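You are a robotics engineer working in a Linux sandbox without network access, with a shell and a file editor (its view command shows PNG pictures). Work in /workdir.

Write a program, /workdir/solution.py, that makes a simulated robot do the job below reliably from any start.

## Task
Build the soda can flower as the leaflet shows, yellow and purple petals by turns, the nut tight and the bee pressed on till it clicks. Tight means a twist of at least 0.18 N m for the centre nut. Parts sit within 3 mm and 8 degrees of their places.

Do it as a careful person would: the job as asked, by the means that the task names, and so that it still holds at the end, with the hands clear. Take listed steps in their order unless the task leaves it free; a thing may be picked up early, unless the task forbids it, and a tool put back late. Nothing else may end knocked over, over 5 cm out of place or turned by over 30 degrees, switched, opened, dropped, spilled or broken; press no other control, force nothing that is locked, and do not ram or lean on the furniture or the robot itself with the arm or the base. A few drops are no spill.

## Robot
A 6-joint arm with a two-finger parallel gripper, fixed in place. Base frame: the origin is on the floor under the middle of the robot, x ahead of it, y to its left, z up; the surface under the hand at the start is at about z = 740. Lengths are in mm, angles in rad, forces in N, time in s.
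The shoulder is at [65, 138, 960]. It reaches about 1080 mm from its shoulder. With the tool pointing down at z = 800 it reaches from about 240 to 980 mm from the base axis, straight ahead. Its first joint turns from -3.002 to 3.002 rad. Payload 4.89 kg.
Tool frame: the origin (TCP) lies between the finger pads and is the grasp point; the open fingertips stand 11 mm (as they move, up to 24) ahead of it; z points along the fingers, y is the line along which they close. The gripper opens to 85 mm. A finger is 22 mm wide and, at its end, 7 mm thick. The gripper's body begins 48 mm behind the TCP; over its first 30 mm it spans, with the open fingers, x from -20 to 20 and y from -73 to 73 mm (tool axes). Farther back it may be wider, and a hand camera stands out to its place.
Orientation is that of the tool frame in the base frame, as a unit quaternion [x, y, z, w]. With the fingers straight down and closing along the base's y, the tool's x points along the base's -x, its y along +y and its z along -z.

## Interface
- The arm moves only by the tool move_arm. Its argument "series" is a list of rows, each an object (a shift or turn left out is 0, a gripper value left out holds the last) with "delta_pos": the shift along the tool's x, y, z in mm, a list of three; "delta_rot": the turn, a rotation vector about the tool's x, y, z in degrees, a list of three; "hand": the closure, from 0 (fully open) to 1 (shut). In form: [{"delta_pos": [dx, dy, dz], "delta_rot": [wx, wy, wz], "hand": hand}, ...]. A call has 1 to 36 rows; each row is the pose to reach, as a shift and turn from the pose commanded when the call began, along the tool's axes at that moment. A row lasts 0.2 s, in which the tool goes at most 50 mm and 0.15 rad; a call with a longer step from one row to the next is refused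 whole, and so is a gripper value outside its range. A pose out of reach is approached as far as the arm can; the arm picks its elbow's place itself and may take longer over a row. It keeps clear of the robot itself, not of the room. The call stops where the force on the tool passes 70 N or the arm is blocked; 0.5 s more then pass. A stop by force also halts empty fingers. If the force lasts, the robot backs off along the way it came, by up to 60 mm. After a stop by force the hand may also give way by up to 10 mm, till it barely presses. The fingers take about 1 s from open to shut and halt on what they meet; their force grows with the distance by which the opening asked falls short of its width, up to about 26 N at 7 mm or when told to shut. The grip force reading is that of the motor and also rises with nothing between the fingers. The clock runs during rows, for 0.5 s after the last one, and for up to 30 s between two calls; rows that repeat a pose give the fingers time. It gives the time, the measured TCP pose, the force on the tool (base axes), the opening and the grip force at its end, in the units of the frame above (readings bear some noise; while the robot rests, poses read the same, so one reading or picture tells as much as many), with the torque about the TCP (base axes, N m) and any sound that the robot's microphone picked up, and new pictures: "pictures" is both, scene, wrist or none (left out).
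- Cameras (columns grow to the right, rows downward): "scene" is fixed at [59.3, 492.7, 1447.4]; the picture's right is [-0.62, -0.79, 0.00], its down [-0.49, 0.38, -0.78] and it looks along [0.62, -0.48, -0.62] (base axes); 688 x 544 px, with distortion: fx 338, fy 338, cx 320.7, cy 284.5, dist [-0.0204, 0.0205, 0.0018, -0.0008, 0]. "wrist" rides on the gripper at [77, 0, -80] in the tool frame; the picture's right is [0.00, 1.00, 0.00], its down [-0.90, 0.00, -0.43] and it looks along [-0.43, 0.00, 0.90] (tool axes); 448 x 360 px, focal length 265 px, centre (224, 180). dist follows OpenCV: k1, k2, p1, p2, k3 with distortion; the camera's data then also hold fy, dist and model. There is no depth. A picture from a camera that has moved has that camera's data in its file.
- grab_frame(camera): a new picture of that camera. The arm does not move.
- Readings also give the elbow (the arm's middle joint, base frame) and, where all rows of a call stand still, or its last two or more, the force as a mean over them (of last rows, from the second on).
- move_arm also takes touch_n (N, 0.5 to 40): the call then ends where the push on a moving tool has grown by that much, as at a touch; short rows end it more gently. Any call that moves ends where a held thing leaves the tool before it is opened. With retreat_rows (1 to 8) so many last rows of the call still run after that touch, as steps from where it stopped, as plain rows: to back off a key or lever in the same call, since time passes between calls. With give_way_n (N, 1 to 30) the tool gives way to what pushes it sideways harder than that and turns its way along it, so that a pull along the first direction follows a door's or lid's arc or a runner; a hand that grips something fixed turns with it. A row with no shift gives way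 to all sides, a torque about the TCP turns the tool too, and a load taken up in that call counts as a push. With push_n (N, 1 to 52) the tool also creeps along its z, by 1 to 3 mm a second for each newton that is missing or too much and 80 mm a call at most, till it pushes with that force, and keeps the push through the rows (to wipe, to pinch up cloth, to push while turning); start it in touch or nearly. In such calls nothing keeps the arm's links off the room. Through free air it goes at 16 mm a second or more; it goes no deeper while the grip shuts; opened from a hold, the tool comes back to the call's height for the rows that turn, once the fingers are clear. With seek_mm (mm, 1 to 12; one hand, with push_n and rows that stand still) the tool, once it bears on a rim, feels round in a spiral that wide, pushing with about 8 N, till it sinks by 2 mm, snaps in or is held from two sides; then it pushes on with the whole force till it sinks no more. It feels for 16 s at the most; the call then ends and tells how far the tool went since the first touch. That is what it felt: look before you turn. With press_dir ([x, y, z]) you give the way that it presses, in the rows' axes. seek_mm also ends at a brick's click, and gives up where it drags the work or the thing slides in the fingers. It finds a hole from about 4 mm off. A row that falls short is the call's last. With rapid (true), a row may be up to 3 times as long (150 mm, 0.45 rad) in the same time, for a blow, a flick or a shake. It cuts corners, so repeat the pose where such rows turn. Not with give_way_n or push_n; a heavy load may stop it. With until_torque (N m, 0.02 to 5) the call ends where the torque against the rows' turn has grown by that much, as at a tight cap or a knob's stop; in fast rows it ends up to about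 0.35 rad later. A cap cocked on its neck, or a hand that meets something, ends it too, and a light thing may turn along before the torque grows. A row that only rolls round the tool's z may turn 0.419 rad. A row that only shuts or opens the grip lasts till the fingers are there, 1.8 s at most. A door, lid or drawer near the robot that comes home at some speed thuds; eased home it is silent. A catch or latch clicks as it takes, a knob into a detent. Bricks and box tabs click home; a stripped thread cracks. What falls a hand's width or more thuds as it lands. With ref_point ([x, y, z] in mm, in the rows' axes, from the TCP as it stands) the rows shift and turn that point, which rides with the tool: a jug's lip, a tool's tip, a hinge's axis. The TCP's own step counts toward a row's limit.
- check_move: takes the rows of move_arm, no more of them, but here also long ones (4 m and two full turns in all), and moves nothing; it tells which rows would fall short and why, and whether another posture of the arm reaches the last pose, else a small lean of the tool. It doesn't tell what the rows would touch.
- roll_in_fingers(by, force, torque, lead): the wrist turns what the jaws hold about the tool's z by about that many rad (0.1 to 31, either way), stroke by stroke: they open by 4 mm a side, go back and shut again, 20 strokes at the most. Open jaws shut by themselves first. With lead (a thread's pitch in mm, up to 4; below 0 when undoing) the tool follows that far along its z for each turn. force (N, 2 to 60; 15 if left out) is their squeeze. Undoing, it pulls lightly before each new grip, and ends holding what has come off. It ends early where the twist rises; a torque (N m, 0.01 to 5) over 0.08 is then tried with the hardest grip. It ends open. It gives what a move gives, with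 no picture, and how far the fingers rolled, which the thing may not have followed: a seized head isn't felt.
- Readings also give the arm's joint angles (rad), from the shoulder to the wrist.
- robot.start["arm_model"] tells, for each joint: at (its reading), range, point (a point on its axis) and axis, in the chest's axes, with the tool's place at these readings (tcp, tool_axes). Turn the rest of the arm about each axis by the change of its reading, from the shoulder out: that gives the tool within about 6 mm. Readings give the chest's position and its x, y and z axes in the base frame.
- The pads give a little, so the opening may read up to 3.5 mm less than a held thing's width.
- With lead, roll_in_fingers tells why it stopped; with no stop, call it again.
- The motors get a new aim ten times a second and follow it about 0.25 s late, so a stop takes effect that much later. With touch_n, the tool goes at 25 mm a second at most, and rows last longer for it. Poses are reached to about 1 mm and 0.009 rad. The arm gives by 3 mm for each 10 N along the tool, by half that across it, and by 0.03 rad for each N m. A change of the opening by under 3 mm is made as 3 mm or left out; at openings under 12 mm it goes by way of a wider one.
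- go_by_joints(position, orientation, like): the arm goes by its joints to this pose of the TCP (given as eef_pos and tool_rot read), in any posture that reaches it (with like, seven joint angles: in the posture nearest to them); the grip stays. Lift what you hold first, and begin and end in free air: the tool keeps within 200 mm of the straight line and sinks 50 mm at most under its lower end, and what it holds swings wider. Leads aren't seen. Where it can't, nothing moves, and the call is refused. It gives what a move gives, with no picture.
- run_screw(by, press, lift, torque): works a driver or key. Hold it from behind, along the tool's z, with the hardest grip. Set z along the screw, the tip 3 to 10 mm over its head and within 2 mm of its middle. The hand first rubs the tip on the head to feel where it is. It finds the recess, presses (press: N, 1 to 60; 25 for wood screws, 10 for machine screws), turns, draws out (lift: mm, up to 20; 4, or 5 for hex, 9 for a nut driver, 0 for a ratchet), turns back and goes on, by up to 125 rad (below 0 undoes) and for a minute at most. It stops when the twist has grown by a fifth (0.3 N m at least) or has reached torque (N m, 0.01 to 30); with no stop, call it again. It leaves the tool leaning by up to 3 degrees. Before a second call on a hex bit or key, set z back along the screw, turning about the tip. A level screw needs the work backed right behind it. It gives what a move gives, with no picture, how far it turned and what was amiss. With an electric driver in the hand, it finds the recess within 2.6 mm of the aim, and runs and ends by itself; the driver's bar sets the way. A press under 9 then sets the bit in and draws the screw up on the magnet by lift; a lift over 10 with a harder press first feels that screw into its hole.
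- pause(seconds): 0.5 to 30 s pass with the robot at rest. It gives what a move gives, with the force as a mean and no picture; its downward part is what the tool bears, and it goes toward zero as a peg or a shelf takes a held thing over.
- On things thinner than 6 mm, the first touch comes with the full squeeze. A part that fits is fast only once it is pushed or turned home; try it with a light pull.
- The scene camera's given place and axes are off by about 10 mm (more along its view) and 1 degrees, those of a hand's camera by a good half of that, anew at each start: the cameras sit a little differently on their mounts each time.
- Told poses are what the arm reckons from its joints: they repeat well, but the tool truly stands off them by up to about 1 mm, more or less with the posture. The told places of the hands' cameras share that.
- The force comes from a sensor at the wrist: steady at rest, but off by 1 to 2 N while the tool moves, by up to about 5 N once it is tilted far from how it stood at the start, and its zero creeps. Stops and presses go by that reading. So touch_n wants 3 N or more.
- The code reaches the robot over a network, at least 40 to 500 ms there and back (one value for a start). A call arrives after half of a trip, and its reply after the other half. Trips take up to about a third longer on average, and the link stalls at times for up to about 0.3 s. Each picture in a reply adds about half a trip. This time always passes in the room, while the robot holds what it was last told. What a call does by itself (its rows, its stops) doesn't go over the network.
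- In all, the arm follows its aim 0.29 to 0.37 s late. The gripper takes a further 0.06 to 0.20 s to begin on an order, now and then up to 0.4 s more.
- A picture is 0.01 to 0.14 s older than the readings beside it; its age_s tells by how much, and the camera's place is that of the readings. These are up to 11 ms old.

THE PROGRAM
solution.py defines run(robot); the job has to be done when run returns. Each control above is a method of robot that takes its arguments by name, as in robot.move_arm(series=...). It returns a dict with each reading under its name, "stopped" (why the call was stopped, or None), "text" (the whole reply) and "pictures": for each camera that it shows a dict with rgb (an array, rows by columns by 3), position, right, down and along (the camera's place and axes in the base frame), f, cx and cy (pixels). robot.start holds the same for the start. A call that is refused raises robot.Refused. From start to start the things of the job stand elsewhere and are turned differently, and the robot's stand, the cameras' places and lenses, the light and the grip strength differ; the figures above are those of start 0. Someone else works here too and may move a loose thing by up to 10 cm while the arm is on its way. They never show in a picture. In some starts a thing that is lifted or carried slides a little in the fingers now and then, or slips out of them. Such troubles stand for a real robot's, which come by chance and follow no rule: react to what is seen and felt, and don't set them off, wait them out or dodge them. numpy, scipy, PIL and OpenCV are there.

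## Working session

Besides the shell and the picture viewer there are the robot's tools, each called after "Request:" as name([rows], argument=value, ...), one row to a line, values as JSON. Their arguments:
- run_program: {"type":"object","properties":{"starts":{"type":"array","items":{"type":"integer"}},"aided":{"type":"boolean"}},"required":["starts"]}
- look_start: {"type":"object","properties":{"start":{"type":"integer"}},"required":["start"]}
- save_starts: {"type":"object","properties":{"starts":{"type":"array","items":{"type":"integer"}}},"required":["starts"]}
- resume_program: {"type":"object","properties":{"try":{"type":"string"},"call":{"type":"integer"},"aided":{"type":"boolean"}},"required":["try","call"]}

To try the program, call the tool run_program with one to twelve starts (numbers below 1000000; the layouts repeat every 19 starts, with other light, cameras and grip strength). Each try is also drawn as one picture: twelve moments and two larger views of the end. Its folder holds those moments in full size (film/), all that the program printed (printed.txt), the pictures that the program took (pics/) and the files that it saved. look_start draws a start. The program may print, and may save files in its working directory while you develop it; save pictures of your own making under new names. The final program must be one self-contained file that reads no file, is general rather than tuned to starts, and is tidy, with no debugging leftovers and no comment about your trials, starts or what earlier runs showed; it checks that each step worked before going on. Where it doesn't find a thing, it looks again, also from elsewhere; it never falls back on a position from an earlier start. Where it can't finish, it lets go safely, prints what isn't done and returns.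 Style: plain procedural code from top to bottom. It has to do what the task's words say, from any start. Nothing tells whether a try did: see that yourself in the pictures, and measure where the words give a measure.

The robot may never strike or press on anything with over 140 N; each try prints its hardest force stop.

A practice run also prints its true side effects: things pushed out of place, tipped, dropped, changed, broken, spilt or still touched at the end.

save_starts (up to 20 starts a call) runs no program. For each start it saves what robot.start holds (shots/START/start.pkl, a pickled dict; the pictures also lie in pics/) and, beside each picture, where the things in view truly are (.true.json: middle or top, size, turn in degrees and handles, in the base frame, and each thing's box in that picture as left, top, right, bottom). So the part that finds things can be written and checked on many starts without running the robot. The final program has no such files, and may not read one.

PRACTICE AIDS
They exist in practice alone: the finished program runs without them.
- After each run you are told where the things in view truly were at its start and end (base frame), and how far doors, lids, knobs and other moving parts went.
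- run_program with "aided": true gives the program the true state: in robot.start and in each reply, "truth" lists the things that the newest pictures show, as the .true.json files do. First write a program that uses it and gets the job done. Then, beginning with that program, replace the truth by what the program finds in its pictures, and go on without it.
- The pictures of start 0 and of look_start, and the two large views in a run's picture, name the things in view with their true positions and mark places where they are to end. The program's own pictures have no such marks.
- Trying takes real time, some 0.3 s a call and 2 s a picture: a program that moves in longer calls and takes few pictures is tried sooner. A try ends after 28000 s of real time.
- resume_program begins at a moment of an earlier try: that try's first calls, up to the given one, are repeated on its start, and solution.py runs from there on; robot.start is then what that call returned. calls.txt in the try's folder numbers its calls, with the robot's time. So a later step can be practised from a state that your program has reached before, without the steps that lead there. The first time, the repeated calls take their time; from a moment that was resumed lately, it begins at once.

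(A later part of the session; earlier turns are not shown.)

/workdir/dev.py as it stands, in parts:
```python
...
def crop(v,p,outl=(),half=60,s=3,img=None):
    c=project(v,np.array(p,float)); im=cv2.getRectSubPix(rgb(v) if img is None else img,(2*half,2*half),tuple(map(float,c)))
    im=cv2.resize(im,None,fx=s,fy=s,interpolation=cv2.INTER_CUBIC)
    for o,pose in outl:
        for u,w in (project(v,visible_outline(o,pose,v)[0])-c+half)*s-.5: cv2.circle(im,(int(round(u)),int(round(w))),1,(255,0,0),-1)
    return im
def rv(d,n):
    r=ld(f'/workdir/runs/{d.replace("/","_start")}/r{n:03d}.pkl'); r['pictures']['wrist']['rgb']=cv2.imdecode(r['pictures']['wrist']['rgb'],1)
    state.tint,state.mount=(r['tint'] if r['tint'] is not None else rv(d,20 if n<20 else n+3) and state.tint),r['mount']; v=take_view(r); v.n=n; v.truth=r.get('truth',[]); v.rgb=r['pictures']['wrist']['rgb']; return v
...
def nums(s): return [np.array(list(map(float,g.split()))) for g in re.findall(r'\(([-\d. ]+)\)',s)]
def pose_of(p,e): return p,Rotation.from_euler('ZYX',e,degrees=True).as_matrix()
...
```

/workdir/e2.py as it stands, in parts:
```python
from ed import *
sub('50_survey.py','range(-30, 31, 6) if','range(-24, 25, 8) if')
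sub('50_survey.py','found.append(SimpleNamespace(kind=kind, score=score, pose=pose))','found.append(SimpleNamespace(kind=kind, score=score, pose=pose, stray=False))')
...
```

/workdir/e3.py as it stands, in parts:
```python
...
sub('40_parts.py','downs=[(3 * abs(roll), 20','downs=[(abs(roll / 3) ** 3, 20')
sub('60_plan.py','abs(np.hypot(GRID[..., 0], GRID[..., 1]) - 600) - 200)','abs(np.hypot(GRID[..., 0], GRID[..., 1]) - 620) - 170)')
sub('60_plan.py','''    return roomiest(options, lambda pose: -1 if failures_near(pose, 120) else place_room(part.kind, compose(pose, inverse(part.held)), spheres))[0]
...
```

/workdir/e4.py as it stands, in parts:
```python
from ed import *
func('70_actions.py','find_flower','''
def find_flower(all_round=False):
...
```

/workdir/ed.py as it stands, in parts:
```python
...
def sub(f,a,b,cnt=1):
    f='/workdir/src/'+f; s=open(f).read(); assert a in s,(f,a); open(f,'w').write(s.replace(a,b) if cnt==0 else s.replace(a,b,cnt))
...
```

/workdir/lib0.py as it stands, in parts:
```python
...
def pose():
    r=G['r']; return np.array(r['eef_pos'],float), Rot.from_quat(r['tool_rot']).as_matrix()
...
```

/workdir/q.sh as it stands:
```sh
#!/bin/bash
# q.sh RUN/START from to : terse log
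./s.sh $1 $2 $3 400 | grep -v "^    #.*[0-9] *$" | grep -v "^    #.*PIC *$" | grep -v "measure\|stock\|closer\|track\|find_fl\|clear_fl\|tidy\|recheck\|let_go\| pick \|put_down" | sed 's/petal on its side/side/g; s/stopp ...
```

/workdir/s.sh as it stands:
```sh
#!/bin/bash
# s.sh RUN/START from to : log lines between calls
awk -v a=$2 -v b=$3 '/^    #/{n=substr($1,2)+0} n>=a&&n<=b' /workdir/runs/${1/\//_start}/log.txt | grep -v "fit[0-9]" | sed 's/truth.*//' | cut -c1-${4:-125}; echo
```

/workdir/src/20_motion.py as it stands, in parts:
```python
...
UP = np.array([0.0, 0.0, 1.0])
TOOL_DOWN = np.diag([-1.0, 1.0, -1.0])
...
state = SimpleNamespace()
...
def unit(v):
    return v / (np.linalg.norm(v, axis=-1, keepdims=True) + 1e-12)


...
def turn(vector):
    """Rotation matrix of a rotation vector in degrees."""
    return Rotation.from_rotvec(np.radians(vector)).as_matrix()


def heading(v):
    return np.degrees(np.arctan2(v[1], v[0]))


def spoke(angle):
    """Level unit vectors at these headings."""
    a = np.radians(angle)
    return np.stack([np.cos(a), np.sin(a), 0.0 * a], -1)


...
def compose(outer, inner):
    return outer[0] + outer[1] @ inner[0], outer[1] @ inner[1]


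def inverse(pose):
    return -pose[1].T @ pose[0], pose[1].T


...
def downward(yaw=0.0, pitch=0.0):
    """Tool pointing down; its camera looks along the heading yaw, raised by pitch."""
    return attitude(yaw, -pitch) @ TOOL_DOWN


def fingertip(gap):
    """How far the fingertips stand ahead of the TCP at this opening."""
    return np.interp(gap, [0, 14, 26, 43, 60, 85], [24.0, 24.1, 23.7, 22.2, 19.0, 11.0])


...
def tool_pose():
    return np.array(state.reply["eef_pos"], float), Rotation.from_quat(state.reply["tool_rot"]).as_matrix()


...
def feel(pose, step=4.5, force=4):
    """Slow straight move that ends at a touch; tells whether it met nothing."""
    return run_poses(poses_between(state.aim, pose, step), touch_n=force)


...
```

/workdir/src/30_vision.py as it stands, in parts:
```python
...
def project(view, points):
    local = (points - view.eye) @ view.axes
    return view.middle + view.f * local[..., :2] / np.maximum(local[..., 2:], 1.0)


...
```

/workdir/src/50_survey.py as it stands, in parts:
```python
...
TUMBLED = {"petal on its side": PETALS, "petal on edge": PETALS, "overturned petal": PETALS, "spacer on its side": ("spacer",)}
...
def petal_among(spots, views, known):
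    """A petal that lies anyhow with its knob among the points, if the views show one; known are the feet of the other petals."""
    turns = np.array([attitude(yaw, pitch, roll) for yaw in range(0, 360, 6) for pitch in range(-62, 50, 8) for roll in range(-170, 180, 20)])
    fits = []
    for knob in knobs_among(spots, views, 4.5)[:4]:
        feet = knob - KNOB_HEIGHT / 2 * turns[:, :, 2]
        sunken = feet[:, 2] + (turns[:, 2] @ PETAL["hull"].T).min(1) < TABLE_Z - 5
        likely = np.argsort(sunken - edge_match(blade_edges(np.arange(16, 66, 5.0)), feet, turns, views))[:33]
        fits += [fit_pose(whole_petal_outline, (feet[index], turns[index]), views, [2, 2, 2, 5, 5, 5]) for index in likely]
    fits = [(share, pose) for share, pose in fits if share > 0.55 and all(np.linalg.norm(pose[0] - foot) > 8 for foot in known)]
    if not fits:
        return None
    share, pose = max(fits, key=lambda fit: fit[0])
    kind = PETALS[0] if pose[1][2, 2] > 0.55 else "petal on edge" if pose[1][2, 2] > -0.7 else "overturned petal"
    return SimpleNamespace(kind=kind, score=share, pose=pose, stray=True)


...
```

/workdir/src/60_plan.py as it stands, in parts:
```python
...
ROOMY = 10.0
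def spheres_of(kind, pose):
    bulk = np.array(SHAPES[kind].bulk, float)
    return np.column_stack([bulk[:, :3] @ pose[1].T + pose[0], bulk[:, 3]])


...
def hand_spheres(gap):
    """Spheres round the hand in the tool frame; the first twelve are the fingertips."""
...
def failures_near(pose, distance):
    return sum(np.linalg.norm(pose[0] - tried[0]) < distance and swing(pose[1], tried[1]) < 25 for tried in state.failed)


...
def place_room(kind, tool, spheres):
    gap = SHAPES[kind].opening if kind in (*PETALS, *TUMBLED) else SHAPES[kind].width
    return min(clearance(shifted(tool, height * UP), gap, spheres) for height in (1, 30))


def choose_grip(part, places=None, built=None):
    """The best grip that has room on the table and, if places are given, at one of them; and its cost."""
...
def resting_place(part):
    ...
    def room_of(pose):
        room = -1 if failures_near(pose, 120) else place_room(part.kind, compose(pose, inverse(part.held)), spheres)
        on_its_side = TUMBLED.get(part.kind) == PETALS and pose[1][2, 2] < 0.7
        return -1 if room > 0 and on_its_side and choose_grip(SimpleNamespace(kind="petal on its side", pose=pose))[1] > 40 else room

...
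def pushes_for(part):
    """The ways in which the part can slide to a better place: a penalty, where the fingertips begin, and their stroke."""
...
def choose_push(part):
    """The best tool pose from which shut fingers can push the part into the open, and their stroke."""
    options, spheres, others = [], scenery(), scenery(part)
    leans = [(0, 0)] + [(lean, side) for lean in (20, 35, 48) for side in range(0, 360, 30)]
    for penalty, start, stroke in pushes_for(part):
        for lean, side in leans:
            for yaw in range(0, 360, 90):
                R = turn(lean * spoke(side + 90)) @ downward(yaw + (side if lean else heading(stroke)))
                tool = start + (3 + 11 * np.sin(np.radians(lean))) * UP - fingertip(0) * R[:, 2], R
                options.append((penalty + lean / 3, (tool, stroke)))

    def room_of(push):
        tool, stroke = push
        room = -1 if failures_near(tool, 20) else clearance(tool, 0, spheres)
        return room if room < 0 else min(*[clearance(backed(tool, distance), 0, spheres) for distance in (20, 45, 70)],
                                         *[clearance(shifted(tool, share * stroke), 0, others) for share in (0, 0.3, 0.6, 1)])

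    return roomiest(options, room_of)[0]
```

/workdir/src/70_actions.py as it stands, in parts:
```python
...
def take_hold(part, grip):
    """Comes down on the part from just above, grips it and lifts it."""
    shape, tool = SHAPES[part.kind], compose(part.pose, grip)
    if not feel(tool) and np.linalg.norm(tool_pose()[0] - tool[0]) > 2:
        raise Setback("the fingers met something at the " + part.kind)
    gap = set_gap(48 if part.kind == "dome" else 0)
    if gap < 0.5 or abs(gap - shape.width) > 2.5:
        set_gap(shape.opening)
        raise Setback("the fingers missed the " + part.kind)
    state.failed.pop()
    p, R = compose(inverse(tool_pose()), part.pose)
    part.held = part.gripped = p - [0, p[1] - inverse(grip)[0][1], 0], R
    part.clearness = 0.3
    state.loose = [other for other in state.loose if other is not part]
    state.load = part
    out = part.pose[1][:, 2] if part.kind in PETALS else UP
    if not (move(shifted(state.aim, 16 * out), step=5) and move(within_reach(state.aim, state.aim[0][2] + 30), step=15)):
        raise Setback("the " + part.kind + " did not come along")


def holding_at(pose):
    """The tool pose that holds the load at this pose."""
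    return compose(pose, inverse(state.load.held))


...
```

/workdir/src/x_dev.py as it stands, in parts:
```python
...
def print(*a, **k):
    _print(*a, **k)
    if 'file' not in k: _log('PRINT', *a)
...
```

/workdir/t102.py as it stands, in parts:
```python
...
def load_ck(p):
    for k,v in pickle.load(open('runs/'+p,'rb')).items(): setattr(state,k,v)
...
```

```bash
cd /workdir && cp -r src src_bak_h && cat ed.py && cat > e20.py <<'EOF'
from ed import *
sub('60_plan.py','''    leans = [(0, 0)] + [(lean, side) for lean in (20, 35, 48) for side in range(0, 360, 30)]
    for penalty, start, stroke in pushes_for(part):
        for lean, side in leans:
            for yaw in range(0, 360, 90):
                R = turn(lean * spoke(side + 90)) @ downward(yaw + (side if lean else heading(stroke)))
                tool = start + (3 + 11 * np.sin(np.radians(lean))) * UP - fingertip(0) * R[:, 2], R
                options.append((penalty + lean / 3, (tool, stroke)))
''','''    leaning = [(lean, turn(lean * spoke(side + 90)) @ downward(yaw + side))
               for lean in (20, 28, 35, 42, 48, 57) for side in range(0, 360, 15) for yaw in range(0, 360, 90)]
    for penalty, start, stroke in pushes_for(part):
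        for lean, R in [(0, downward(yaw + heading(stroke))) for yaw in range(0, 360, 90)] + leaning:
            tool = start + (3 + 11 * np.sin(np.radians(lean))) * UP - fingertip(0) * R[:, 2], R
            options.append((penalty + lean / 3, (tool, stroke)))
''')
sub('60_plan.py','''        room = -1 if failures_near(pose, 120) else place_room(part.kind, compose(pose, inverse(part.held)), spheres)
''','''        room = min(ROOMY, place_room(part.kind, compose(pose, inverse(part.held)), spheres)) - 7 * failures_near(pose, 120)
''')
sub('70_actions.py','''    state.failed.pop()
    feel(holding_at(pose), step=3)
''','''    if feel(holding_at(pose), step=3) or tool_pose()[0][2] < holding_at(pose)[0][2] + 3:
        state.failed.pop()
''')
sub('50_survey.py','share > 0.55 and all(np.linalg','share > 0.6 and all(np.linalg')
EOF
python3 e20.py; cat > t122.py <<'EOF'
from t102 import *
load_ck('069_start91/ck1395.pkl')
state.reply={'finger_gap':85}
part=[p for p in state.loose if p.kind in TUMBLED][0]
for k in range(4):
    t=time.time(); push=choose_push(part)
    if not push: print('none',time.time()-t); break
    tool,stroke=push; print(part.pose[0].round(),tool[0].round(),tool[1][:,2].round(2),stroke.round(),time.time()-t)
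    part.pose=(part.pose[0]+stroke-12*unit(stroke),part.pose[1]); part.kind='petal on edge'; print(choose_grip(part)[1]); 
EOF
python3 t122.py; ./q.sh 069/91 1049 1082 | head -60
```

```text
import re
def sub(f,a,b,cnt=1):
    f='/workdir/src/'+f; s=open(f).read(); assert a in s,(f,a); open(f,'w').write(s.replace(a,b) if cnt==0 else s.replace(a,b,cnt))
def func(f,name,new):
    f='/workdir/src/'+f; s=open(f).read(); i=s.index('\ndef '+name+'(')+1; m=re.search(r'\n\n\n|\Z',s[i:])
    open(f,'w').write(s[:i]+new.strip('\n')+(s[i+m.start():] or '\n') if new.strip() else s[:i]+s[i+m.end():])
[847. -89. 747.] [836.  10. 769.] [-0.15 -0.55 -0.82] [  9. -51.   0.] 3.0793044567108154
inf
[ 854. -128.  747.] [ 841. -165.  769.] [ 0.    0.57 -0.82] [24. 42.  0.] 1.2588832378387451
inf
none 2.8890204429626465
  look_at (456.9 -140.8 750.0) side(456.7 -130.8 746.2)(-13.1 -14.3 -90.9)0.78
SHIFT side (456.7 -130.8 746.2)(-13.1 -14.3 -90.9) #1049
  resting (456.3 -140.9 753.8)(-20.0 15.5 -9.0)
    #1060 2661s move T (462.1 -160.2 784.5) (-147 69 -54) F (-3.4 0.3 0.6) g 13.0  TOUCH
  look_at (456.9 -140.8 750.0) side(457.1 -131.2 746.7)(-20.8 -14.1 -90.7)0.76
SHIFT side (457.1 -131.2 746.7)(-20.8 -14.1 -90.7) #1064
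  resting (456.3 -140.9 753.8)(-20.0 15.5 -9.0)
    #1075 2700s move T (461.8 -159.3 784.3) (-147 69 -54) F (-3.2 -0.3 0.7) g 13.0  TOUCH
  look_at (456.9 -140.8 750.0) overturned petal(470.3 -111.8 756.8)(-25.0 0.8 -179.4)0.90
SHIFT overturned petal (470.3 -111.8 756.8)(-25.0 0.8 -179.4) #1079
```

```bash
cd /workdir && ./s.sh 069/91 1049 1064 | cut -c1-150; grep -A4 "resting" runs/069_start91/log.txt | grep -E "resting|move T" | cut -c1-110 | head -80
```

```text
    #1049 2635s move  (448.5 -144.2 831.8) (20 -6 -0) F (-1.6 0.8 -0.7) g 85.3 PIC 
  look_at (456.9 -140.8 750.0) petal on its side(456.7 -130.8 746.2)(-13.1 -14.3 -90.9)0.78
SHIFT petal on its side (456.7 -130.8 746.2)(-13.1 -14.3 -90.9) #1049
 pick petal on its side (456.7 -130.8 746.2)(-13.1 -14.3 -90.9)
    #1050 2640s move  (447.9 -112.4 817.2) (-60 -18 0) F (-0.5 0.3 -0.1) g 85.3 PIC 
    #1051 2643s move  (463.4 -98.3 825.6) (-103 -9 0) F (-0.6 0.2 -0.7) g 60.1 PIC 
  measure petal on its side 0.72 (456.4 -130.5 746.8)(-13.5 -14.1 -91.2)
  measure petal on its side 0.75 (456.4 -130.5 746.8)(-13.3 -14.4 -91.0)
  recheck 0.75 
    #1052 2645s move  (464.5 -97.9 825.5) (-103 -9 0) F (-0.8 0.3 -0.5) g 18.7  
    #1053 2646s move  (463.0 -103.2 788.0) (-104 -9 -0) F (-0.3 0.5 -0.3) g 18.7 PIC 
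  measure petal on its side 0.70 (456.4 -130.7 746.4)(-13.7 -13.6 -90.9)
  measure petal on its side 0.72 (456.5 -130.7 746.6)(-13.6 -13.5 -91.0)
  recheck 0.72 
    #1054 2649s move T (462.7 -107.5 766.6) (-104 -9 -1) F (-0.6 0.3 0.0) g 18.7  
    #1055 2650s move  (462.7 -107.4 766.7) (-104 -9 -1) F (-0.7 0.3 0.1) g 13.0  
    #1056 2652s move  (462.3 -107.3 782.6) (-104 -9 -1) F (-0.5 0.3 -0.9) g 13.0  
    #1057 2654s move  (462.6 -107.9 812.1) (-104 -9 -1) F (-0.3 0.9 -0.9) g 13.0  
 put_down
  resting (456.3 -140.9 753.8)(-20.0 15.5 -9.0)
    #1058 2658s move  (462.6 -160.2 818.2) (-148 69 -55) F (-3.4 0.0 -0.3) g 13.0  
    #1059 2660s move  (462.1 -160.2 792.1) (-147 69 -54) F (-3.5 -0.3 -0.1) g 13.0  
    #1060 2661s move T (462.1 -160.2 784.5) (-147 69 -54) F (-3.4 0.3 0.6) g 13.0  stopped in row 5: the force on the tool ch
 let_go
    #1061 2663s move  (462.1 -160.2 785.0) (-147 69 -54) F (-3.2 0.3 2.3) g 18.7  
    #1062 2665s move  (460.8 -199.0 793.3) (-147 69 -54) F (-3.7 0.4 -0.2) g 18.7 PIC 
    #1063 2670s move  (452.4 -133.4 832.1) (-60 -6 -0) F (-0.9 0.6 -0.5) g 85.3 PIC 
    #1064 2673s move  (448.1 -144.3 831.6) (20 -6 0) F (-0.9 0.6 -0.2) g 85.3 PIC 
  look_at (456.9 -140.8 750.0) petal on its side(457.1 -131.2 746.7)(-20.8 -14.1 -90.7)0.76
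SHIFT petal on its side (457.1 -131.2 746.7)(-20.8 -14.1 -90.7) #1064
 pick petal on its side (457.1 -131.2 746.7)(-20.8 -14.1 -90.7)

  resting (474.0 -146.0 741.0)(-20.0 0.0 0.0)
    #32 90s move T (473.9 -146.6 775.1) (-20 -0 0) F (0.0 -0.1 -0.3) g 47.5  
  resting (514.9 -416.3 748.0)(60.0 -13.6 -90.0)
    #494 1128s move T (516.9 -379.3 788.1) (71 -11 -14) F (-0.8 0.7 -0.2) g 1.1  
  resting (501.1 -387.2 753.8)(-40.0 15.5 -9.0)
  resting (447.3 -30.2 749.0)(120.0 -13.6 -95.0)
    #544 1281s move T (469.6 -22.5 763.9) (56 62 30) F (0.8 -1.9 -0.7) g 10.1  
  resting (414.3 -14.9 753.8)(-20.0 15.5 -9.0)
    #559 1323s move T (420.1 -33.7 778.1) (-148 68 -54) F (-3.4 0.0 -0.8) g 13.0  
  resting (455.6 -441.3 753.8)(0.0 15.5 -9.0)
    #574 1365s move T (467.7 -456.6 778.2) (-128 68 -55) F (-2.4 -0.3 -1.0) g 13.0  
  resting (514.9 -290.3 748.0)(60.0 -13.6 -90.0)
    #590 1416s move T (495.0 -278.5 768.3) (150 5 -0) F (-1.0 0.8 -0.4) g 13.0  
  resting (421.7 -550.7 753.8)(-60.0 15.5 -9.0)
    #605 1455s move T (414.0 -569.5 778.4) (172 69 -54) F (-3.5 0.1 -0.6) g 13.0  
  resting (506.7 -381.8 753.6)(-60.0 22.0 -0.0)
    #784 1830s move T (511.9 -394.4 786.7) (37 -4 22) F (-1.4 0.9 -0.4) g 13.0  
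  resting (491.9 -141.6 749.3)(-140.0 -13.6 95.0)
    #955 2387s move T (510.3 -156.9 763.7) (-77 62 -31) F (-2.2 -0.9 -0.3) g 10.1  
  resting (457.2 -138.5 753.8)(-20.0 15.5 9.0)
    #970 2426s move T (474.4 -128.6 778.5) (108 69 55) F (1.5 -2.2 0.1) g 13.0  
  resting (456.3 -140.9 753.8)(-20.0 15.5 -9.0)
    #985 2467s move T (461.9 -159.1 778.9) (-148 69 -54) F (-3.7 -0.6 -0.1) g 13.0  
  resting (456.3 -140.9 753.8)(-20.0 15.5 -9.0)
    #1000 2506s move T (462.3 -159.8 781.8) (-147 69 -54) F (-3.8 -0.2 -0.6) g 13.0  stopped in row 5: the for
  resting (456.3 -140.9 753.8)(-20.0 15.5 -9.0)
    #1015 2545s move T (462.0 -159.4 778.5) (-147 68 -54) F (-3.4 -0.3 -0.1) g 13.0  
  resting (456.3 -140.9 753.8)(-20.0 15.5 -9.0)
    #1030 2584s move T (461.5 -160.1 784.8) (-148 69 -54) F (-3.5 0.2 0.6) g 13.0  stopped in row 5: the force
  resting (456.3 -140.9 753.8)(-20.0 15.5 -9.0)
    #1045 2623s move T (462.5 -159.7 784.0) (-148 69 -55) F (-3.2 -0.2 2.0) g 13.0  stopped in row 5: the forc
  resting (456.3 -140.9 753.8)(-20.0 15.5 -9.0)
    #1060 2661s move T (462.1 -160.2 784.5) (-147 69 -54) F (-3.4 0.3 0.6) g 13.0  stopped in row 5: the force
  resting (456.3 -140.9 753.8)(-20.0 15.5 -9.0)
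    #1075 2700s move T (461.8 -159.3 784.3) (-147 69 -54) F (-3.2 -0.3 0.7) g 13.0  stopped in row 5: the forc
  resting (472.8 -164.4 748.9)(60.0 -13.6 -95.0)
    #1090 2741s move T (490.8 -179.8 782.7) (-3 62 30) F (-1.4 -1.0 -0.8) g 10.1  stopped in row 3: the force 
  resting (430.8 -164.4 749.3)(60.0 -13.6 -95.0)
    #1105 2782s move T (448.8 -179.4 767.7) (-5 62 30) F (-1.8 -0.9 -0.5) g 10.1  stopped in row 5: the force 
  resting (413.6 -147.3 753.8)(0.0 15.5 -9.0)
    #1120 2820s move T (425.8 -162.1 778.8) (-127 69 -54) F (-2.8 -0.6 1.0) g 13.0  
  resting (456.3 -140.9 753.8)(-20.0 15.5 -9.0)
    #1135 2858s move T (462.4 -159.6 785.2) (-147 69 -54) F (-3.3 -0.7 0.4) g 13.0  stopped in row 4: the forc
  resting (472.8 -164.4 749.0)(60.0 -13.6 -95.0)
    #1150 2897s move T (491.2 -179.5 781.7) (-3 62 30) F (-0.9 -1.1 -0.2) g 10.1  stopped in row 2: the force 
  resting (430.8 -164.4 749.1)(60.0 -13.6 -95.0)
    #1165 2938s move T (448.4 -179.4 771.4) (-4 62 30) F (-1.7 -1.0 0.4) g 10.1  stopped in row 5: the force o
  resting (456.3 -140.9 753.8)(-20.0 15.5 -9.0)
    #1180 2976s move T (461.2 -159.8 784.8) (-148 69 -53) F (-3.0 -0.4 1.4) g 13.0  stopped in row 4: the forc
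  resting (456.3 -140.9 753.8)(-20.0 15.5 -9.0)
    #1195 3014s move T (461.8 -159.0 782.4) (-148 69 -53) F (-3.4 -0.7 0.9) g 13.0  stopped in row 5: the forc
  resting (456.3 -140.9 753.8)(-20.0 15.5 -9.0)
    #1210 3054s move T (462.2 -159.8 782.5) (-148 69 -54) F (-3.7 -1.3 0.8) g 13.0  stopped in row 5: the forc
  resting (456.3 -140.9 753.8)(-20.0 15.5 -9.0)
    #1225 3093s move T (461.3 -159.3 781.7) (-147 69 -53) F (-2.9 -1.0 1.0) g 13.0  stopped in row 5: the forc
  resting (456.3 -140.9 753.8)(-20.0 15.5 -9.0)
    #1240 3131s move T (462.4 -160.0 782.7) (-147 69 -54) F (-3.3 -1.1 1.5) g 13.0  stopped in row 5: the forc
  resting (456.3 -140.9 753.8)(-20.0 15.5 -9.0)
    #1255 3170s move T (462.4 -159.8 782.3) (-147 69 -54) F (-3.1 -1.2 1.4) g 13.0  stopped in row 5: the forc
  resting (456.3 -140.9 753.8)(-20.0 15.5 -9.0)
    #1270 3208s move T (462.3 -160.0 782.1) (-147 69 -54) F (-3.0 -1.0 3.0) g 13.0  stopped in row 5: the forc
  resting (456.3 -140.9 753.8)(-20.0 15.5 -9.0)
    #1285 3247s move T (462.4 -159.6 781.3) (-147 68 -54) F (-2.8 -1.2 -0.1) g 13.0  stopped in row 5: the for
  resting (456.3 -140.9 753.8)(-20.0 15.5 -9.0)
    #1300 3286s move T (462.2 -159.5 777.4) (-148 68 -55) F (-2.4 -0.9 0.7) g 13.0  
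  resting (456.3 -140.9 753.8)(-20.0 15.5 -9.0)
    #1315 3324s move T (461.5 -159.7 777.6) (-148 69 -54) F (-2.8 -1.1 0.8) g 13.0  
  resting (456.3 -140.9 753.8)(-20.0 15.5 -9.0)
    #1330 3363s move T (462.3 -159.5 777.8) (-148 69 -55) F (-2.3 -0.6 0.3) g 13.0  
  resting (456.3 -140.9 753.8)(-20.0 15.5 -9.0)
    #1345 3402s move T (461.9 -159.9 778.0) (-148 69 -54) F (-2.5 -0.9 0.3) g 13.0  
  resting (456.3 -140.9 753.8)(-20.0 15.5 -9.0)
    #1360 3441s move T (462.3 -159.4 777.7) (-148 69 -55) F (-2.0 -1.0 0.2) g 13.0  
  resting (456.3 -140.9 753.8)(-20.0 15.5 -9.0)
    #1375 3479s move T (461.8 -158.8 778.4) (-148 68 -54) F (-2.2 -1.0 0.3) g 13.0  
  resting (455.6 -441.3 753.8)(0.0 15.5 -9.0)
    #1391 3527s move T (466.6 -456.9 777.8) (-127 69 -53) F (-1.9 -1.4 -0.2) g 13.0  
```

```bash
cd /workdir && grep -E "^SHIFT|look_at" runs/069_start91/log.txt | sed -n '/#944/,$p' | cut -c1-120 | awk 'NR<=12 || NR>=44' | head -44; cat > t123.py <<'EOF'
from dev import *
ims=[cv2.resize(rv('069/91',n).rgb,None,fx=1.0,fy=1.0) for n in (972,987,1062,1063,1302,1303,1362,1377,1393)]
im=np.vstack([np.hstack(ims[i:i+3]) for i in (0,3,6)]); cv2.imwrite('v/a.png',im[:,:,::-1])
EOF
python3 t123.py
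```

```text
SHIFT overturned petal (606.1 39.0 757.1)(-14.8 0.9 179.7) #944
  look_at (455.8 -156.4 750.0) petal on its side(492.9 -143.1 746.7)(-140.8 -14.9 90.9)0.76
SHIFT petal on its side (492.9 -143.1 746.7)(-140.8 -14.9 90.9) #959
  look_at (457.5 -139.0 750.0) petal on its side(471.1 -115.4 746.7)(-42.7 -13.4 -91.4)0.57
SHIFT petal on its side (471.1 -115.4 746.7)(-42.7 -13.4 -91.4) #974
  look_at (456.9 -140.8 750.0) petal on its side(458.1 -121.6 746.3)(-16.3 -14.2 -90.5)0.72
SHIFT petal on its side (458.1 -121.6 746.3)(-16.3 -14.2 -90.5) #989
  look_at (456.9 -140.8 750.0) petal on its side(460.5 -119.7 746.6)(-35.2 -13.2 -91.2)0.67
SHIFT petal on its side (460.5 -119.7 746.6)(-35.2 -13.2 -91.2) #1004
  look_at (456.9 -140.8 750.0) petal on its side(452.9 -133.5 746.5)(-6.6 -14.1 -90.8)0.74
SHIFT petal on its side (452.9 -133.5 746.5)(-6.6 -14.1 -90.8) #1019
  look_at (456.9 -140.8 750.0) petal on its side(458.3 -121.8 745.9)(-11.7 -14.5 -90.4)0.73
  look_at (456.9 -140.8 750.0) petal on its side(459.6 -117.1 746.4)(-13.8 -14.2 -90.4)0.71
SHIFT petal on its side (459.6 -117.1 746.4)(-13.8 -14.2 -90.4) #1274
  look_at (456.9 -140.8 750.0) petal on its side(458.6 -120.8 746.5)(-13.0 -14.4 -90.5)0.73
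SHIFT petal on its side (458.6 -120.8 746.5)(-13.0 -14.4 -90.5) #1289
  look_at (456.9 -140.8 750.0) petal on its side(456.8 -120.9 746.1)(-8.1 -13.9 -90.6)0.74
SHIFT petal on its side (456.8 -120.9 746.1)(-8.1 -13.9 -90.6) #1304
  look_at (456.9 -140.8 750.0) petal on its side(458.9 -119.0 746.7)(-15.2 -13.7 -90.9)0.73
SHIFT petal on its side (458.9 -119.0 746.7)(-15.2 -13.7 -90.9) #1319
  look_at (456.9 -140.8 750.0) petal on its side(459.3 -123.7 746.4)(-15.5 -13.5 -90.9)0.74
SHIFT petal on its side (459.3 -123.7 746.4)(-15.5 -13.5 -90.9) #1334
  look_at (456.9 -140.8 750.0) petal on its side(458.6 -120.9 746.4)(-15.5 -13.8 -90.7)0.74
SHIFT petal on its side (458.6 -120.9 746.4)(-15.5 -13.8 -90.7) #1349
  look_at (456.9 -140.8 750.0) petal on its side(454.4 -144.5 746.7)(9.4 -14.2 -90.5)0.63
SHIFT petal on its side (454.4 -144.5 746.7)(9.4 -14.2 -90.5) #1364
  look_at (456.9 -140.8 750.0) yellow(455.5 -139.2 752.4)(-15.6 22.8 -2.5)0.94
SHIFT petal on its side (865.0 -201.5 746.5)(158.3 -13.8 -89.6) #1379
  look_at (456.1 -441.0 750.0) purple(454.0 -440.6 751.9)(2.8 22.7 -1.2)0.88
SHIFT petal on its side (847.0 -88.7 746.6)(87.6 -14.3 -90.1) #1395
  look_at (282.9 236.4 743.9) False
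  look_at (622.7 -658.7 740.1) False
  look_at (845.4 -88.6 747.0) petal on its side(846.4 -88.9 746.4)(87.1 -14.0 -91.2)0.44
  look_at (880.4 110.9 739.9) False
SHIFT petal on its side (846.4 -88.9 746.4)(87.1 -14.0 -91.2) #1456
  look_at (282.3 79.4 744.9) False
  look_at (624.9 -658.9 740.0) petal on edge(693.1 -635.5 748.9)(-78.6 -10.0 107.9)0.56
  look_at (880.1 113.8 739.9) False
SHIFT petal on edge (693.1 -635.5 748.9)(-78.6 -10.0 107.9) #1507
  look_at (594.5 -599.6 750.0) False
  look_at (283.2 230.2 744.6) False
  look_at (624.7 -657.7 740.0) False
  look_at (845.3 -88.8 746.8) petal on its side(847.1 -88.8 746.8)(86.5 -15.2 -90.8)0.39
  look_at (881.1 115.1 740.0) False
```

View /workdir/v/a.png

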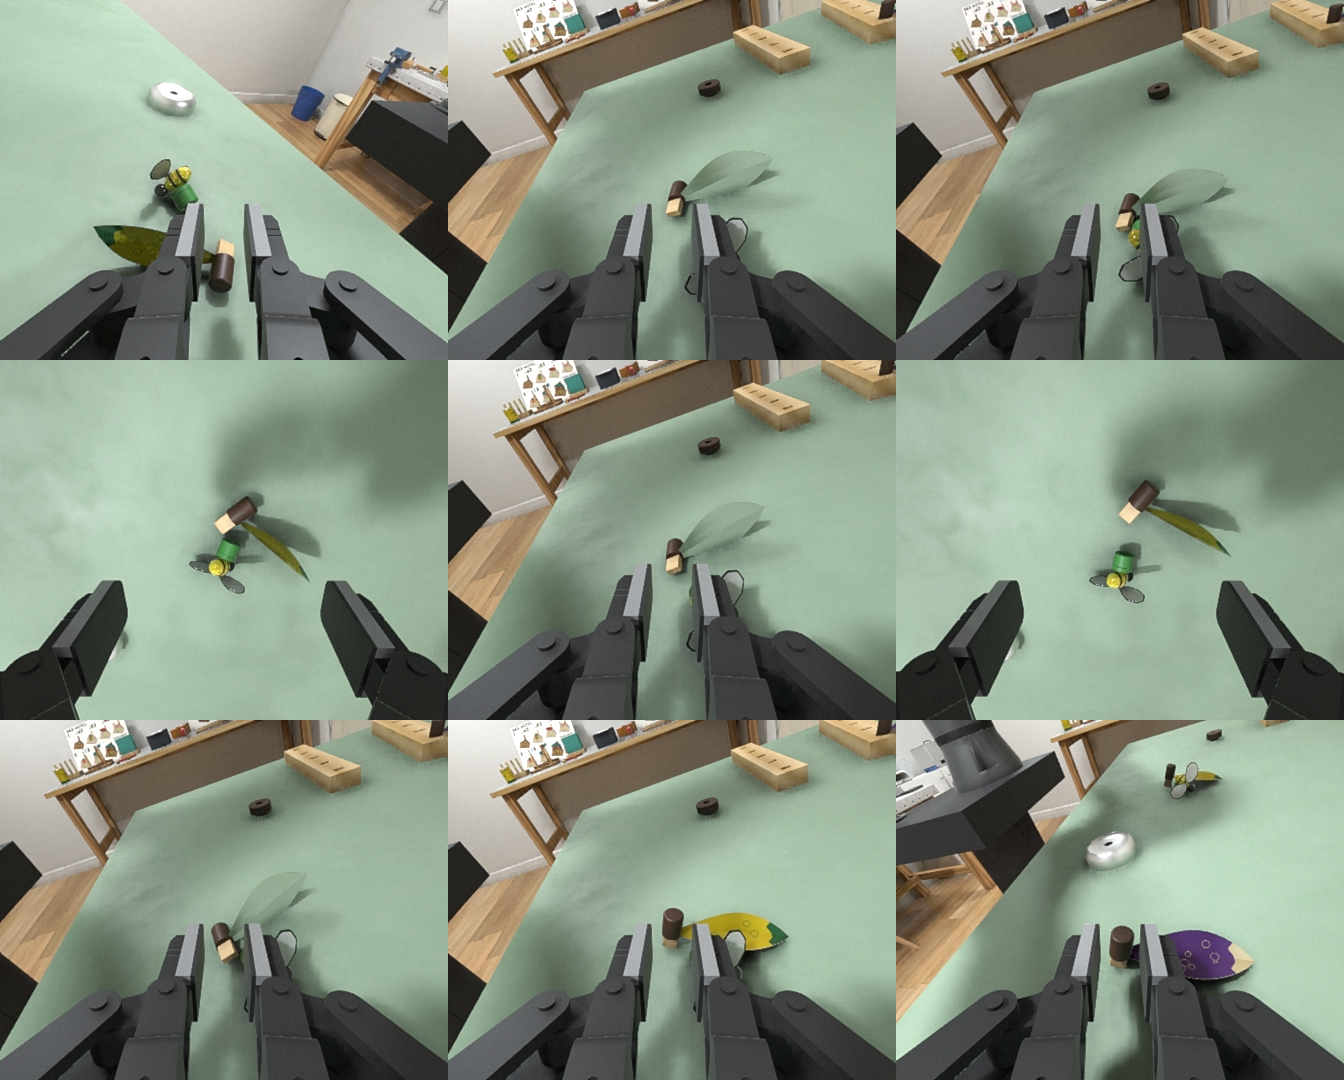

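```bash
cd /workdir && grep -nE "^  stock|PRINT|^SHIFT bee" runs/069_start91/log.txt | sed -E 's/(spa|lea|cal|hub|yel|pur|dom|nut)\([^)]*\)[0-9.]+ ?//g' | head -30; grep -n "bee" runs/069_start91/log.txt | cut -c1-60 | head -20; for f in runs/*/printed.txt; do grep -H "slipped out" $f; done | sed -E 's/runs\/([0-9]+_start[0-9]+).*the (.*) slipped.*/\1 \2/' | tr '\n' ';'
```

```text
19:  stock bee(620 -67 740)0.79 
26:  stock bee(627 -68 740)0.76 
35:SHIFT bee (626.8 -67.6 740.1)(-86.6 0.0 0.0) #22
815:PRINT Setback: no yellow is in sight
839:  stock bee(473 -147 740)0.77 
961:PRINT Setback: the petal on its side slipped out of the fingers
985:  stock bee(473 -146 740)0.75 
1689:PRINT Setback: the purple petal has slid in the fingers
1726:  stock 
1855:PRINT Setback: the purple slipped out of the fingers
1879:  stock 
4289:PRINT Setback: the petal on edge cannot be reached where it lies
4313:  stock 
4376:PRINT Setback: the petal on edge cannot be reached where it lies
4400:  stock 
4459:PRINT Setback: a part is not where it was left
4483:  stock 
4546:PRINT Setback: the petal on edge cannot be reached where it lies
4570:  stock 
4627:PRINT Setback: the petal on edge cannot be reached where it lies
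4651:  stock 
4708:PRINT Setback: the petal on edge cannot be reached where it lies
4732:  stock 
4801:PRINT Setback: the petal on edge cannot be reached where it lies
4825:  stock 
4882:PRINT Setback: the petal on edge cannot be reached where it lies
4883:PRINT Stopped because the petal on edge cannot be reached where it lies
4884:PRINT Not done: yellow, yellow, purple, purple, dome, nut, bee
19:  stock hub(735 -332 739)0.96 spa(564 -62 740)1.00 spa(64
26:  stock hub(742 -333 740)1.00 spa(571 -64 740)1.00 spa(65
35:SHIFT bee (626.8 -67.6 740.1)(-86.6 0.0 0.0) #22
36: pick bee (626.8 -67.6 740.1)(-86.6 0.0 0.0)
60:  look_at (474.0 -146.0 750.0) bee(472.0 -146.0 740.0)(-1
839:  stock dom(411 -307 740)0.93 nut(520 66 740)0.93 bee(47
985:  stock dom(410 -307 740)0.93 nut(520 66 740)0.93 bee(47
1733:  closer missing ['bee']
1760:  closer missing ['bee']
1895:  closer petal on its side(865.0 -201.5 746.5)(158.3 -1
1933:  closer petal on its side(865.0 -201.5 746.5)(158.3 -1
4327:  closer missing ['bee', 'yellow', 'petal on its side',
4371:  closer petal on its side(846.4 -88.9 746.4)(87.1 -14.
4415:  closer petal on edge(693.1 -635.5 748.9)(-78.6 -10.0 
4442:  closer petal on edge(693.1 -635.5 748.9)(-78.6 -10.0 
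4497:  closer missing ['bee', 'yellow', 'petal on its side',
4541:  closer petal on its side(847.1 -88.8 746.8)(86.5 -15.
4584:  closer missing ['bee', 'yellow', 'petal on its side',
4622:  closer petal on its side(846.6 -88.8 746.9)(86.4 -15.
4659:  closer missing ['bee', 'yellow', 'petal on its side',
022_start1 leaves;022_start16 dome;022_start6 spacer;023_start20 yellow;023_start21 calyx;023_start22 nut;023_start26 dome;023_start26 dome;023_start32 purple;023_start36 yellow;025_start46 hub;025_start46 purple;033_start9 petal on its side;061_start24 leaves;062_start57 nut;062_start57 petal on its side;062_start68 yellow;066_start74 " + kind + ";066_start74 yellow;068_start76 petal on its side;068_start86 yellow;069_start91 petal on its side;069_start91 purple;069_start92 nut;069_start94 nut;069_start94 purple;
```

```bash
cd /workdir && sed -n '985,1735p' runs/069_start91/log.txt | grep -vE "fit[0-9]|tab |held|track|measure|recheck" | grep -E "^(STEP|SHIFT|PRINT| pick|  resting|  look_at)|TOUCH|stopped|heard" | cut -c1-150
```

```text
  look_at (847.9 74.3 746.3) petal on its side(849.4 75.2 746.4)(114.7 -13.2 -90.4)0.95
  look_at (551.6 -387.3 747.0) petal on its side(550.7 -389.2 746.1)(-27.1 -14.5 -90.7)0.66
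  look_at (434.0 49.2 744.8) overturned petal(469.7 36.7 757.2)(160.5 1.1 179.4)0.79
SHIFT overturned petal (469.7 36.7 757.2)(160.5 1.1 179.4) #533
 pick overturned petal (469.7 36.7 757.2)(160.5 1.1 179.4)
  resting (447.3 -30.2 749.0)(120.0 -13.6 -95.0)
  look_at (418.4 -4.0 750.0) petal on its side(448.4 -29.7 746.1)(119.7 -14.2 -90.4)0.79
SHIFT petal on its side (448.4 -29.7 746.1)(119.7 -14.2 -90.4) #548
 pick petal on its side (448.4 -29.7 746.1)(119.7 -14.2 -90.4)
  resting (414.3 -14.9 753.8)(-20.0 15.5 -9.0)
  look_at (414.9 -14.8 750.0) yellow(412.8 -13.8 752.3)(-16.1 22.8 0.2)0.92
SHIFT petal on its side (550.7 -389.2 746.1)(-27.1 -14.5 -90.7) #563
 pick petal on its side (550.7 -389.2 746.1)(-27.1 -14.5 -90.7)
  resting (455.6 -441.3 753.8)(0.0 15.5 -9.0)
  look_at (456.1 -441.0 750.0) yellow(455.0 -441.1 752.2)(5.0 22.7 -0.6)0.91
SHIFT petal on its side (849.4 75.2 746.4)(114.7 -13.2 -90.4) #578
 pick petal on its side (849.4 75.2 746.4)(114.7 -13.2 -90.4)
  resting (514.9 -290.3 748.0)(60.0 -13.6 -90.0)
  look_at (513.2 -289.3 750.0) petal on its side(513.6 -288.9 746.3)(60.1 -14.1 -90.5)0.96
SHIFT petal on its side (513.6 -288.9 746.3)(60.1 -14.1 -90.5) #594
 pick petal on its side (513.6 -288.9 746.3)(60.1 -14.1 -90.5)
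  resting (421.7 -550.7 753.8)(-60.0 15.5 -9.0)
  look_at (422.2 -551.0 750.0) yellow(421.7 -550.0 751.8)(-55.2 22.8 0.1)0.90
STEP 0 yellow #609
 pick yellow (412.8 -13.8 752.3)(-16.1 22.8 0.2)
    #627 1511s move T (768.6 -91.3 978.7) (91 -0 0) F (-0.3 1.5 0.1) g 13.0  stopped in row 5: the force on the tool changed by as much as was asked; 
    #656 1567s move T (768.8 -92.9 978.7) (85 -2 0) F (-0.8 1.3 -0.2) g 13.0  stopped in row 5: the force on the tool changed by as much as was asked;
STEP 0 yellow #679
 pick yellow (455.0 -441.1 752.2)(5.0 22.7 -0.6)
    #699 1654s move T (768.7 -91.8 977.4) (-53 -1 0) F (-0.3 1.0 -0.2) g 13.0  stopped in row 5: the force on the tool changed by as much as was asked
STEP 6 yellow #725
 pick yellow (421.7 -550.0 751.8)(-55.2 22.8 0.1)
    #743 1748s move T (768.2 -91.5 978.5) (-18 0 0) F (-0.8 0.9 -0.1) g 13.0  stopped in row 5: the force on the tool changed by as much as was asked;
STEP 3 purple #763
 pick purple (758.9 191.2 760.0)(-12.7 3.3 -0.7)
PRINT Setback: the purple petal has slid in the fingers
  resting (506.7 -381.8 753.6)(-60.0 22.0 -0.0)
  look_at (526.5 -416.2 750.0) purple(505.8 -381.5 752.3)(-60.0 22.6 -1.1)0.93
  look_at (620.2 -659.0 740.1) False
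```

```bash
cd /workdir && cat > t124.py <<'EOF'
from dev import *
import os
ims=[]; P=np.array([473,-146,755.])
for n in range(500,815):
    if not os.path.exists(f'runs/069_start91/r{n:03d}.pkl'): continue
    v=rv('069/91',n); d=(P-v.eye)@v.axes[:,2]; c=project(v,P)
    if d>30 and 10<c[0]<438 and 10<c[1]<350:
        im=crop(v,P,half=32,s=2.5); cv2.putText(im,str(n),(2,14),0,.5,(255,0,0),1); ims.append(im)
print(len(ims))
while len(ims)%8: ims.append(ims[0]*0)
cv2.imwrite('v/a.png',np.vstack([np.hstack(ims[i:i+8]) for i in range(0,len(ims),8)])[:,:,::-1])
EOF
python3 t124.py
```

```text
27
```

View /workdir/v/a.png

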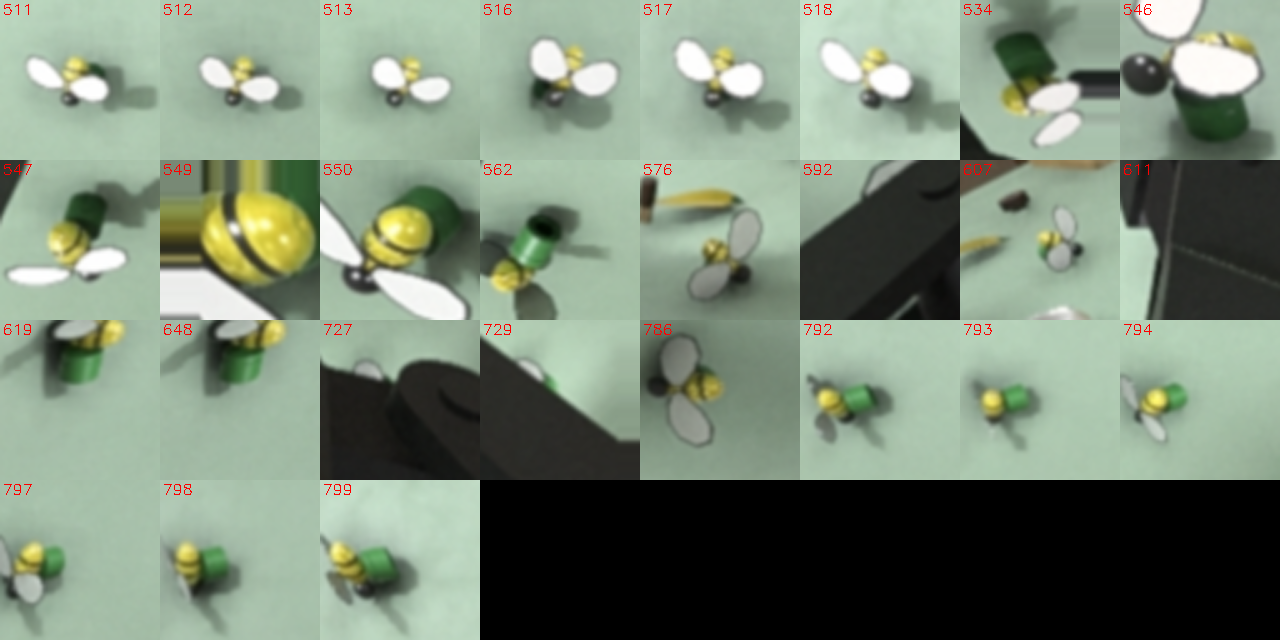

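```bash
cd /workdir && ./s.sh 069/91 553 563 | grep -v measure | cut -c1-130; cat > t125.py <<'EOF'
from t102 import *
load_ck('069_start91/ck548.pkl')
bee=[p for p in state.loose if p.kind=='bee'][0]; B=spheres_of('bee',bee.pose); print(bee.pose[0],heading(bee.pose[1][:,0]))
for l in open('runs/069_start91/log.txt'):
    m=re.match(r'    #(\d+)',l)
    if m and 555<=int(m[1])<=563:
        p,e=nums(l)[:2]; p,R=pose_of(p,e); R=R@TOOL_DOWN; g=float(l.split(' g ')[1].split()[0])
        H=hand_spheres(g); C=p+H[:,:3]@R.T; D=cdist(C,B[:,:3])-B[:,3]-H[:,3:]
        i=np.unravel_index(D.argmin(),D.shape); print(m[1],D.min().round(1),H[i[0]],'bee in tool',((B[:,:3]-p)@R).round().tolist(),R[:,2].round(2),R[:,0].round(2))
EOF
python3 t125.py
```

```text
    #553 1307s move T (427.5 -41.3 765.8) (30 -9 -0) F (-0.8 0.0 -0.9) g 19.4  
    #554 1309s move  (427.5 -41.3 765.8) (30 -9 -0) F (-0.9 0.4 -0.8) g 13.0  
    #555 1310s move  (427.7 -41.3 781.7) (30 -9 -0) F (-1.3 0.5 -1.2) g 13.0  
    #556 1312s move  (427.2 -41.2 812.0) (30 -9 -0) F (-1.4 0.5 -1.4) g 13.0  
 put_down
  resting (414.3 -14.9 753.8)(-20.0 15.5 -9.0)
    #557 1319s move  (420.3 -33.5 818.5) (-148 69 -54) F (-3.4 -0.1 -1.0) g 13.0  
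    #558 1321s move  (420.1 -33.6 791.9) (-148 68 -54) F (-3.0 -0.3 -0.6) g 13.0  
    #559 1323s move T (420.1 -33.7 778.1) (-148 68 -54) F (-3.4 0.0 -0.8) g 13.0  
 let_go
    #560 1324s move  (420.1 -33.7 778.1) (-148 69 -54) F (-3.2 -0.3 -0.9) g 18.7  
    #561 1327s move  (418.5 -72.7 786.1) (-148 69 -54) F (-2.9 0.1 -0.8) g 18.7 PIC 
    #562 1332s move  (408.2 -9.3 831.9) (-40 -6 -0) F (-0.6 0.4 -0.7) g 85.3 PIC 
    #563 1336s move  (408.3 -20.5 832.2) (40 -6 0) F (-1.1 0.7 -0.7) g 85.3 PIC 
  look_at (414.9 -14.8 750.0) yellow(412.8 -13.8 752.3)(-16.1 22.8 0.2)0.92
SHIFT petal on its side (550.7 -389.2 746.1)(-27.1 -14.5 -90.7) #563
 pick petal on its side (550.7 -389.2 746.1)(-27.1 -14.5 -90.7)

[ 473.19996255 -146.4424496   739.82681247] -18.09571016012123
555 58.4 [  0. -38. -38.  18.] bee in tool [[26.0, -122.0, 16.0], [16.0, -114.0, 18.0], [7.0, -105.0, 19.0], [18.0, -114.0, 31.0]] [ 0.14  0.08 -0.99] [-0.86 -0.49 -0.16]
556 80.7 [  0. -38. -38.  18.] bee in tool [[30.0, -123.0, 46.0], [20.0, -114.0, 48.0], [11.0, -105.0, 49.0], [23.0, -114.0, 61.0]] [ 0.14  0.08 -0.99] [-0.86 -0.49 -0.16]
557 36.5 [  0.    41.95 -62.    22.  ] bee in tool [[-62.0, 75.0, -109.0], [-58.0, 78.0, -96.0], [-55.0, 81.0, -84.0], [-71.0, 82.0, -94.0]] [ 0.04  0.98 -0.21] [0.3  0.19 0.93]
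558 17.2 [  0.    41.95 -62.    22.  ] bee in tool [[-37.0, 68.0, -114.0], [-33.0, 71.0, -102.0], [-30.0, 73.0, -89.0], [-46.0, 75.0, -99.0]] [ 0.03  0.97 -0.22] [0.32 0.2  0.93]
559 10.2 [  0.    41.95 -62.    22.  ] bee in tool [[-24.0, 64.0, -117.0], [-21.0, 67.0, -105.0], [-17.0, 69.0, -92.0], [-34.0, 71.0, -101.0]] [ 0.03  0.97 -0.22] [0.32 0.2  0.93]
560 9.6 [  0.     42.805 -62.     22.   ] bee in tool [[-24.0, 64.0, -117.0], [-20.0, 66.0, -105.0], [-17.0, 69.0, -93.0], [-34.0, 70.0, -102.0]] [ 0.04  0.98 -0.21] [0.3  0.19 0.93]
561 -2.9 [  0.     42.805 -62.     22.   ] bee in tool [[-24.0, 64.0, -77.0], [-20.0, 66.0, -65.0], [-16.0, 69.0, -53.0], [-33.0, 70.0, -62.0]] [ 0.04  0.98 -0.21] [0.3  0.19 0.93]
562 124.6 [ -7.5  -46.15   7.5    3.5 ] bee in tool [[-135.0, -75.0, 85.0], [-130.0, -63.0, 84.0], [-125.0, -51.0, 84.0], [-128.0, -63.0, 98.0]] [ 0.08 -0.07 -0.99] [-0.76  0.64 -0.1 ]
563 90.8 [  7.5  -46.15   7.5    3.5 ] bee in tool [[49.0, -145.0, 66.0], [38.0, -138.0, 67.0], [27.0, -131.0, 68.0], [40.0, -138.0, 81.0]] [ 0.08  0.07 -0.99] [-0.76 -0.64 -0.1 ]
```

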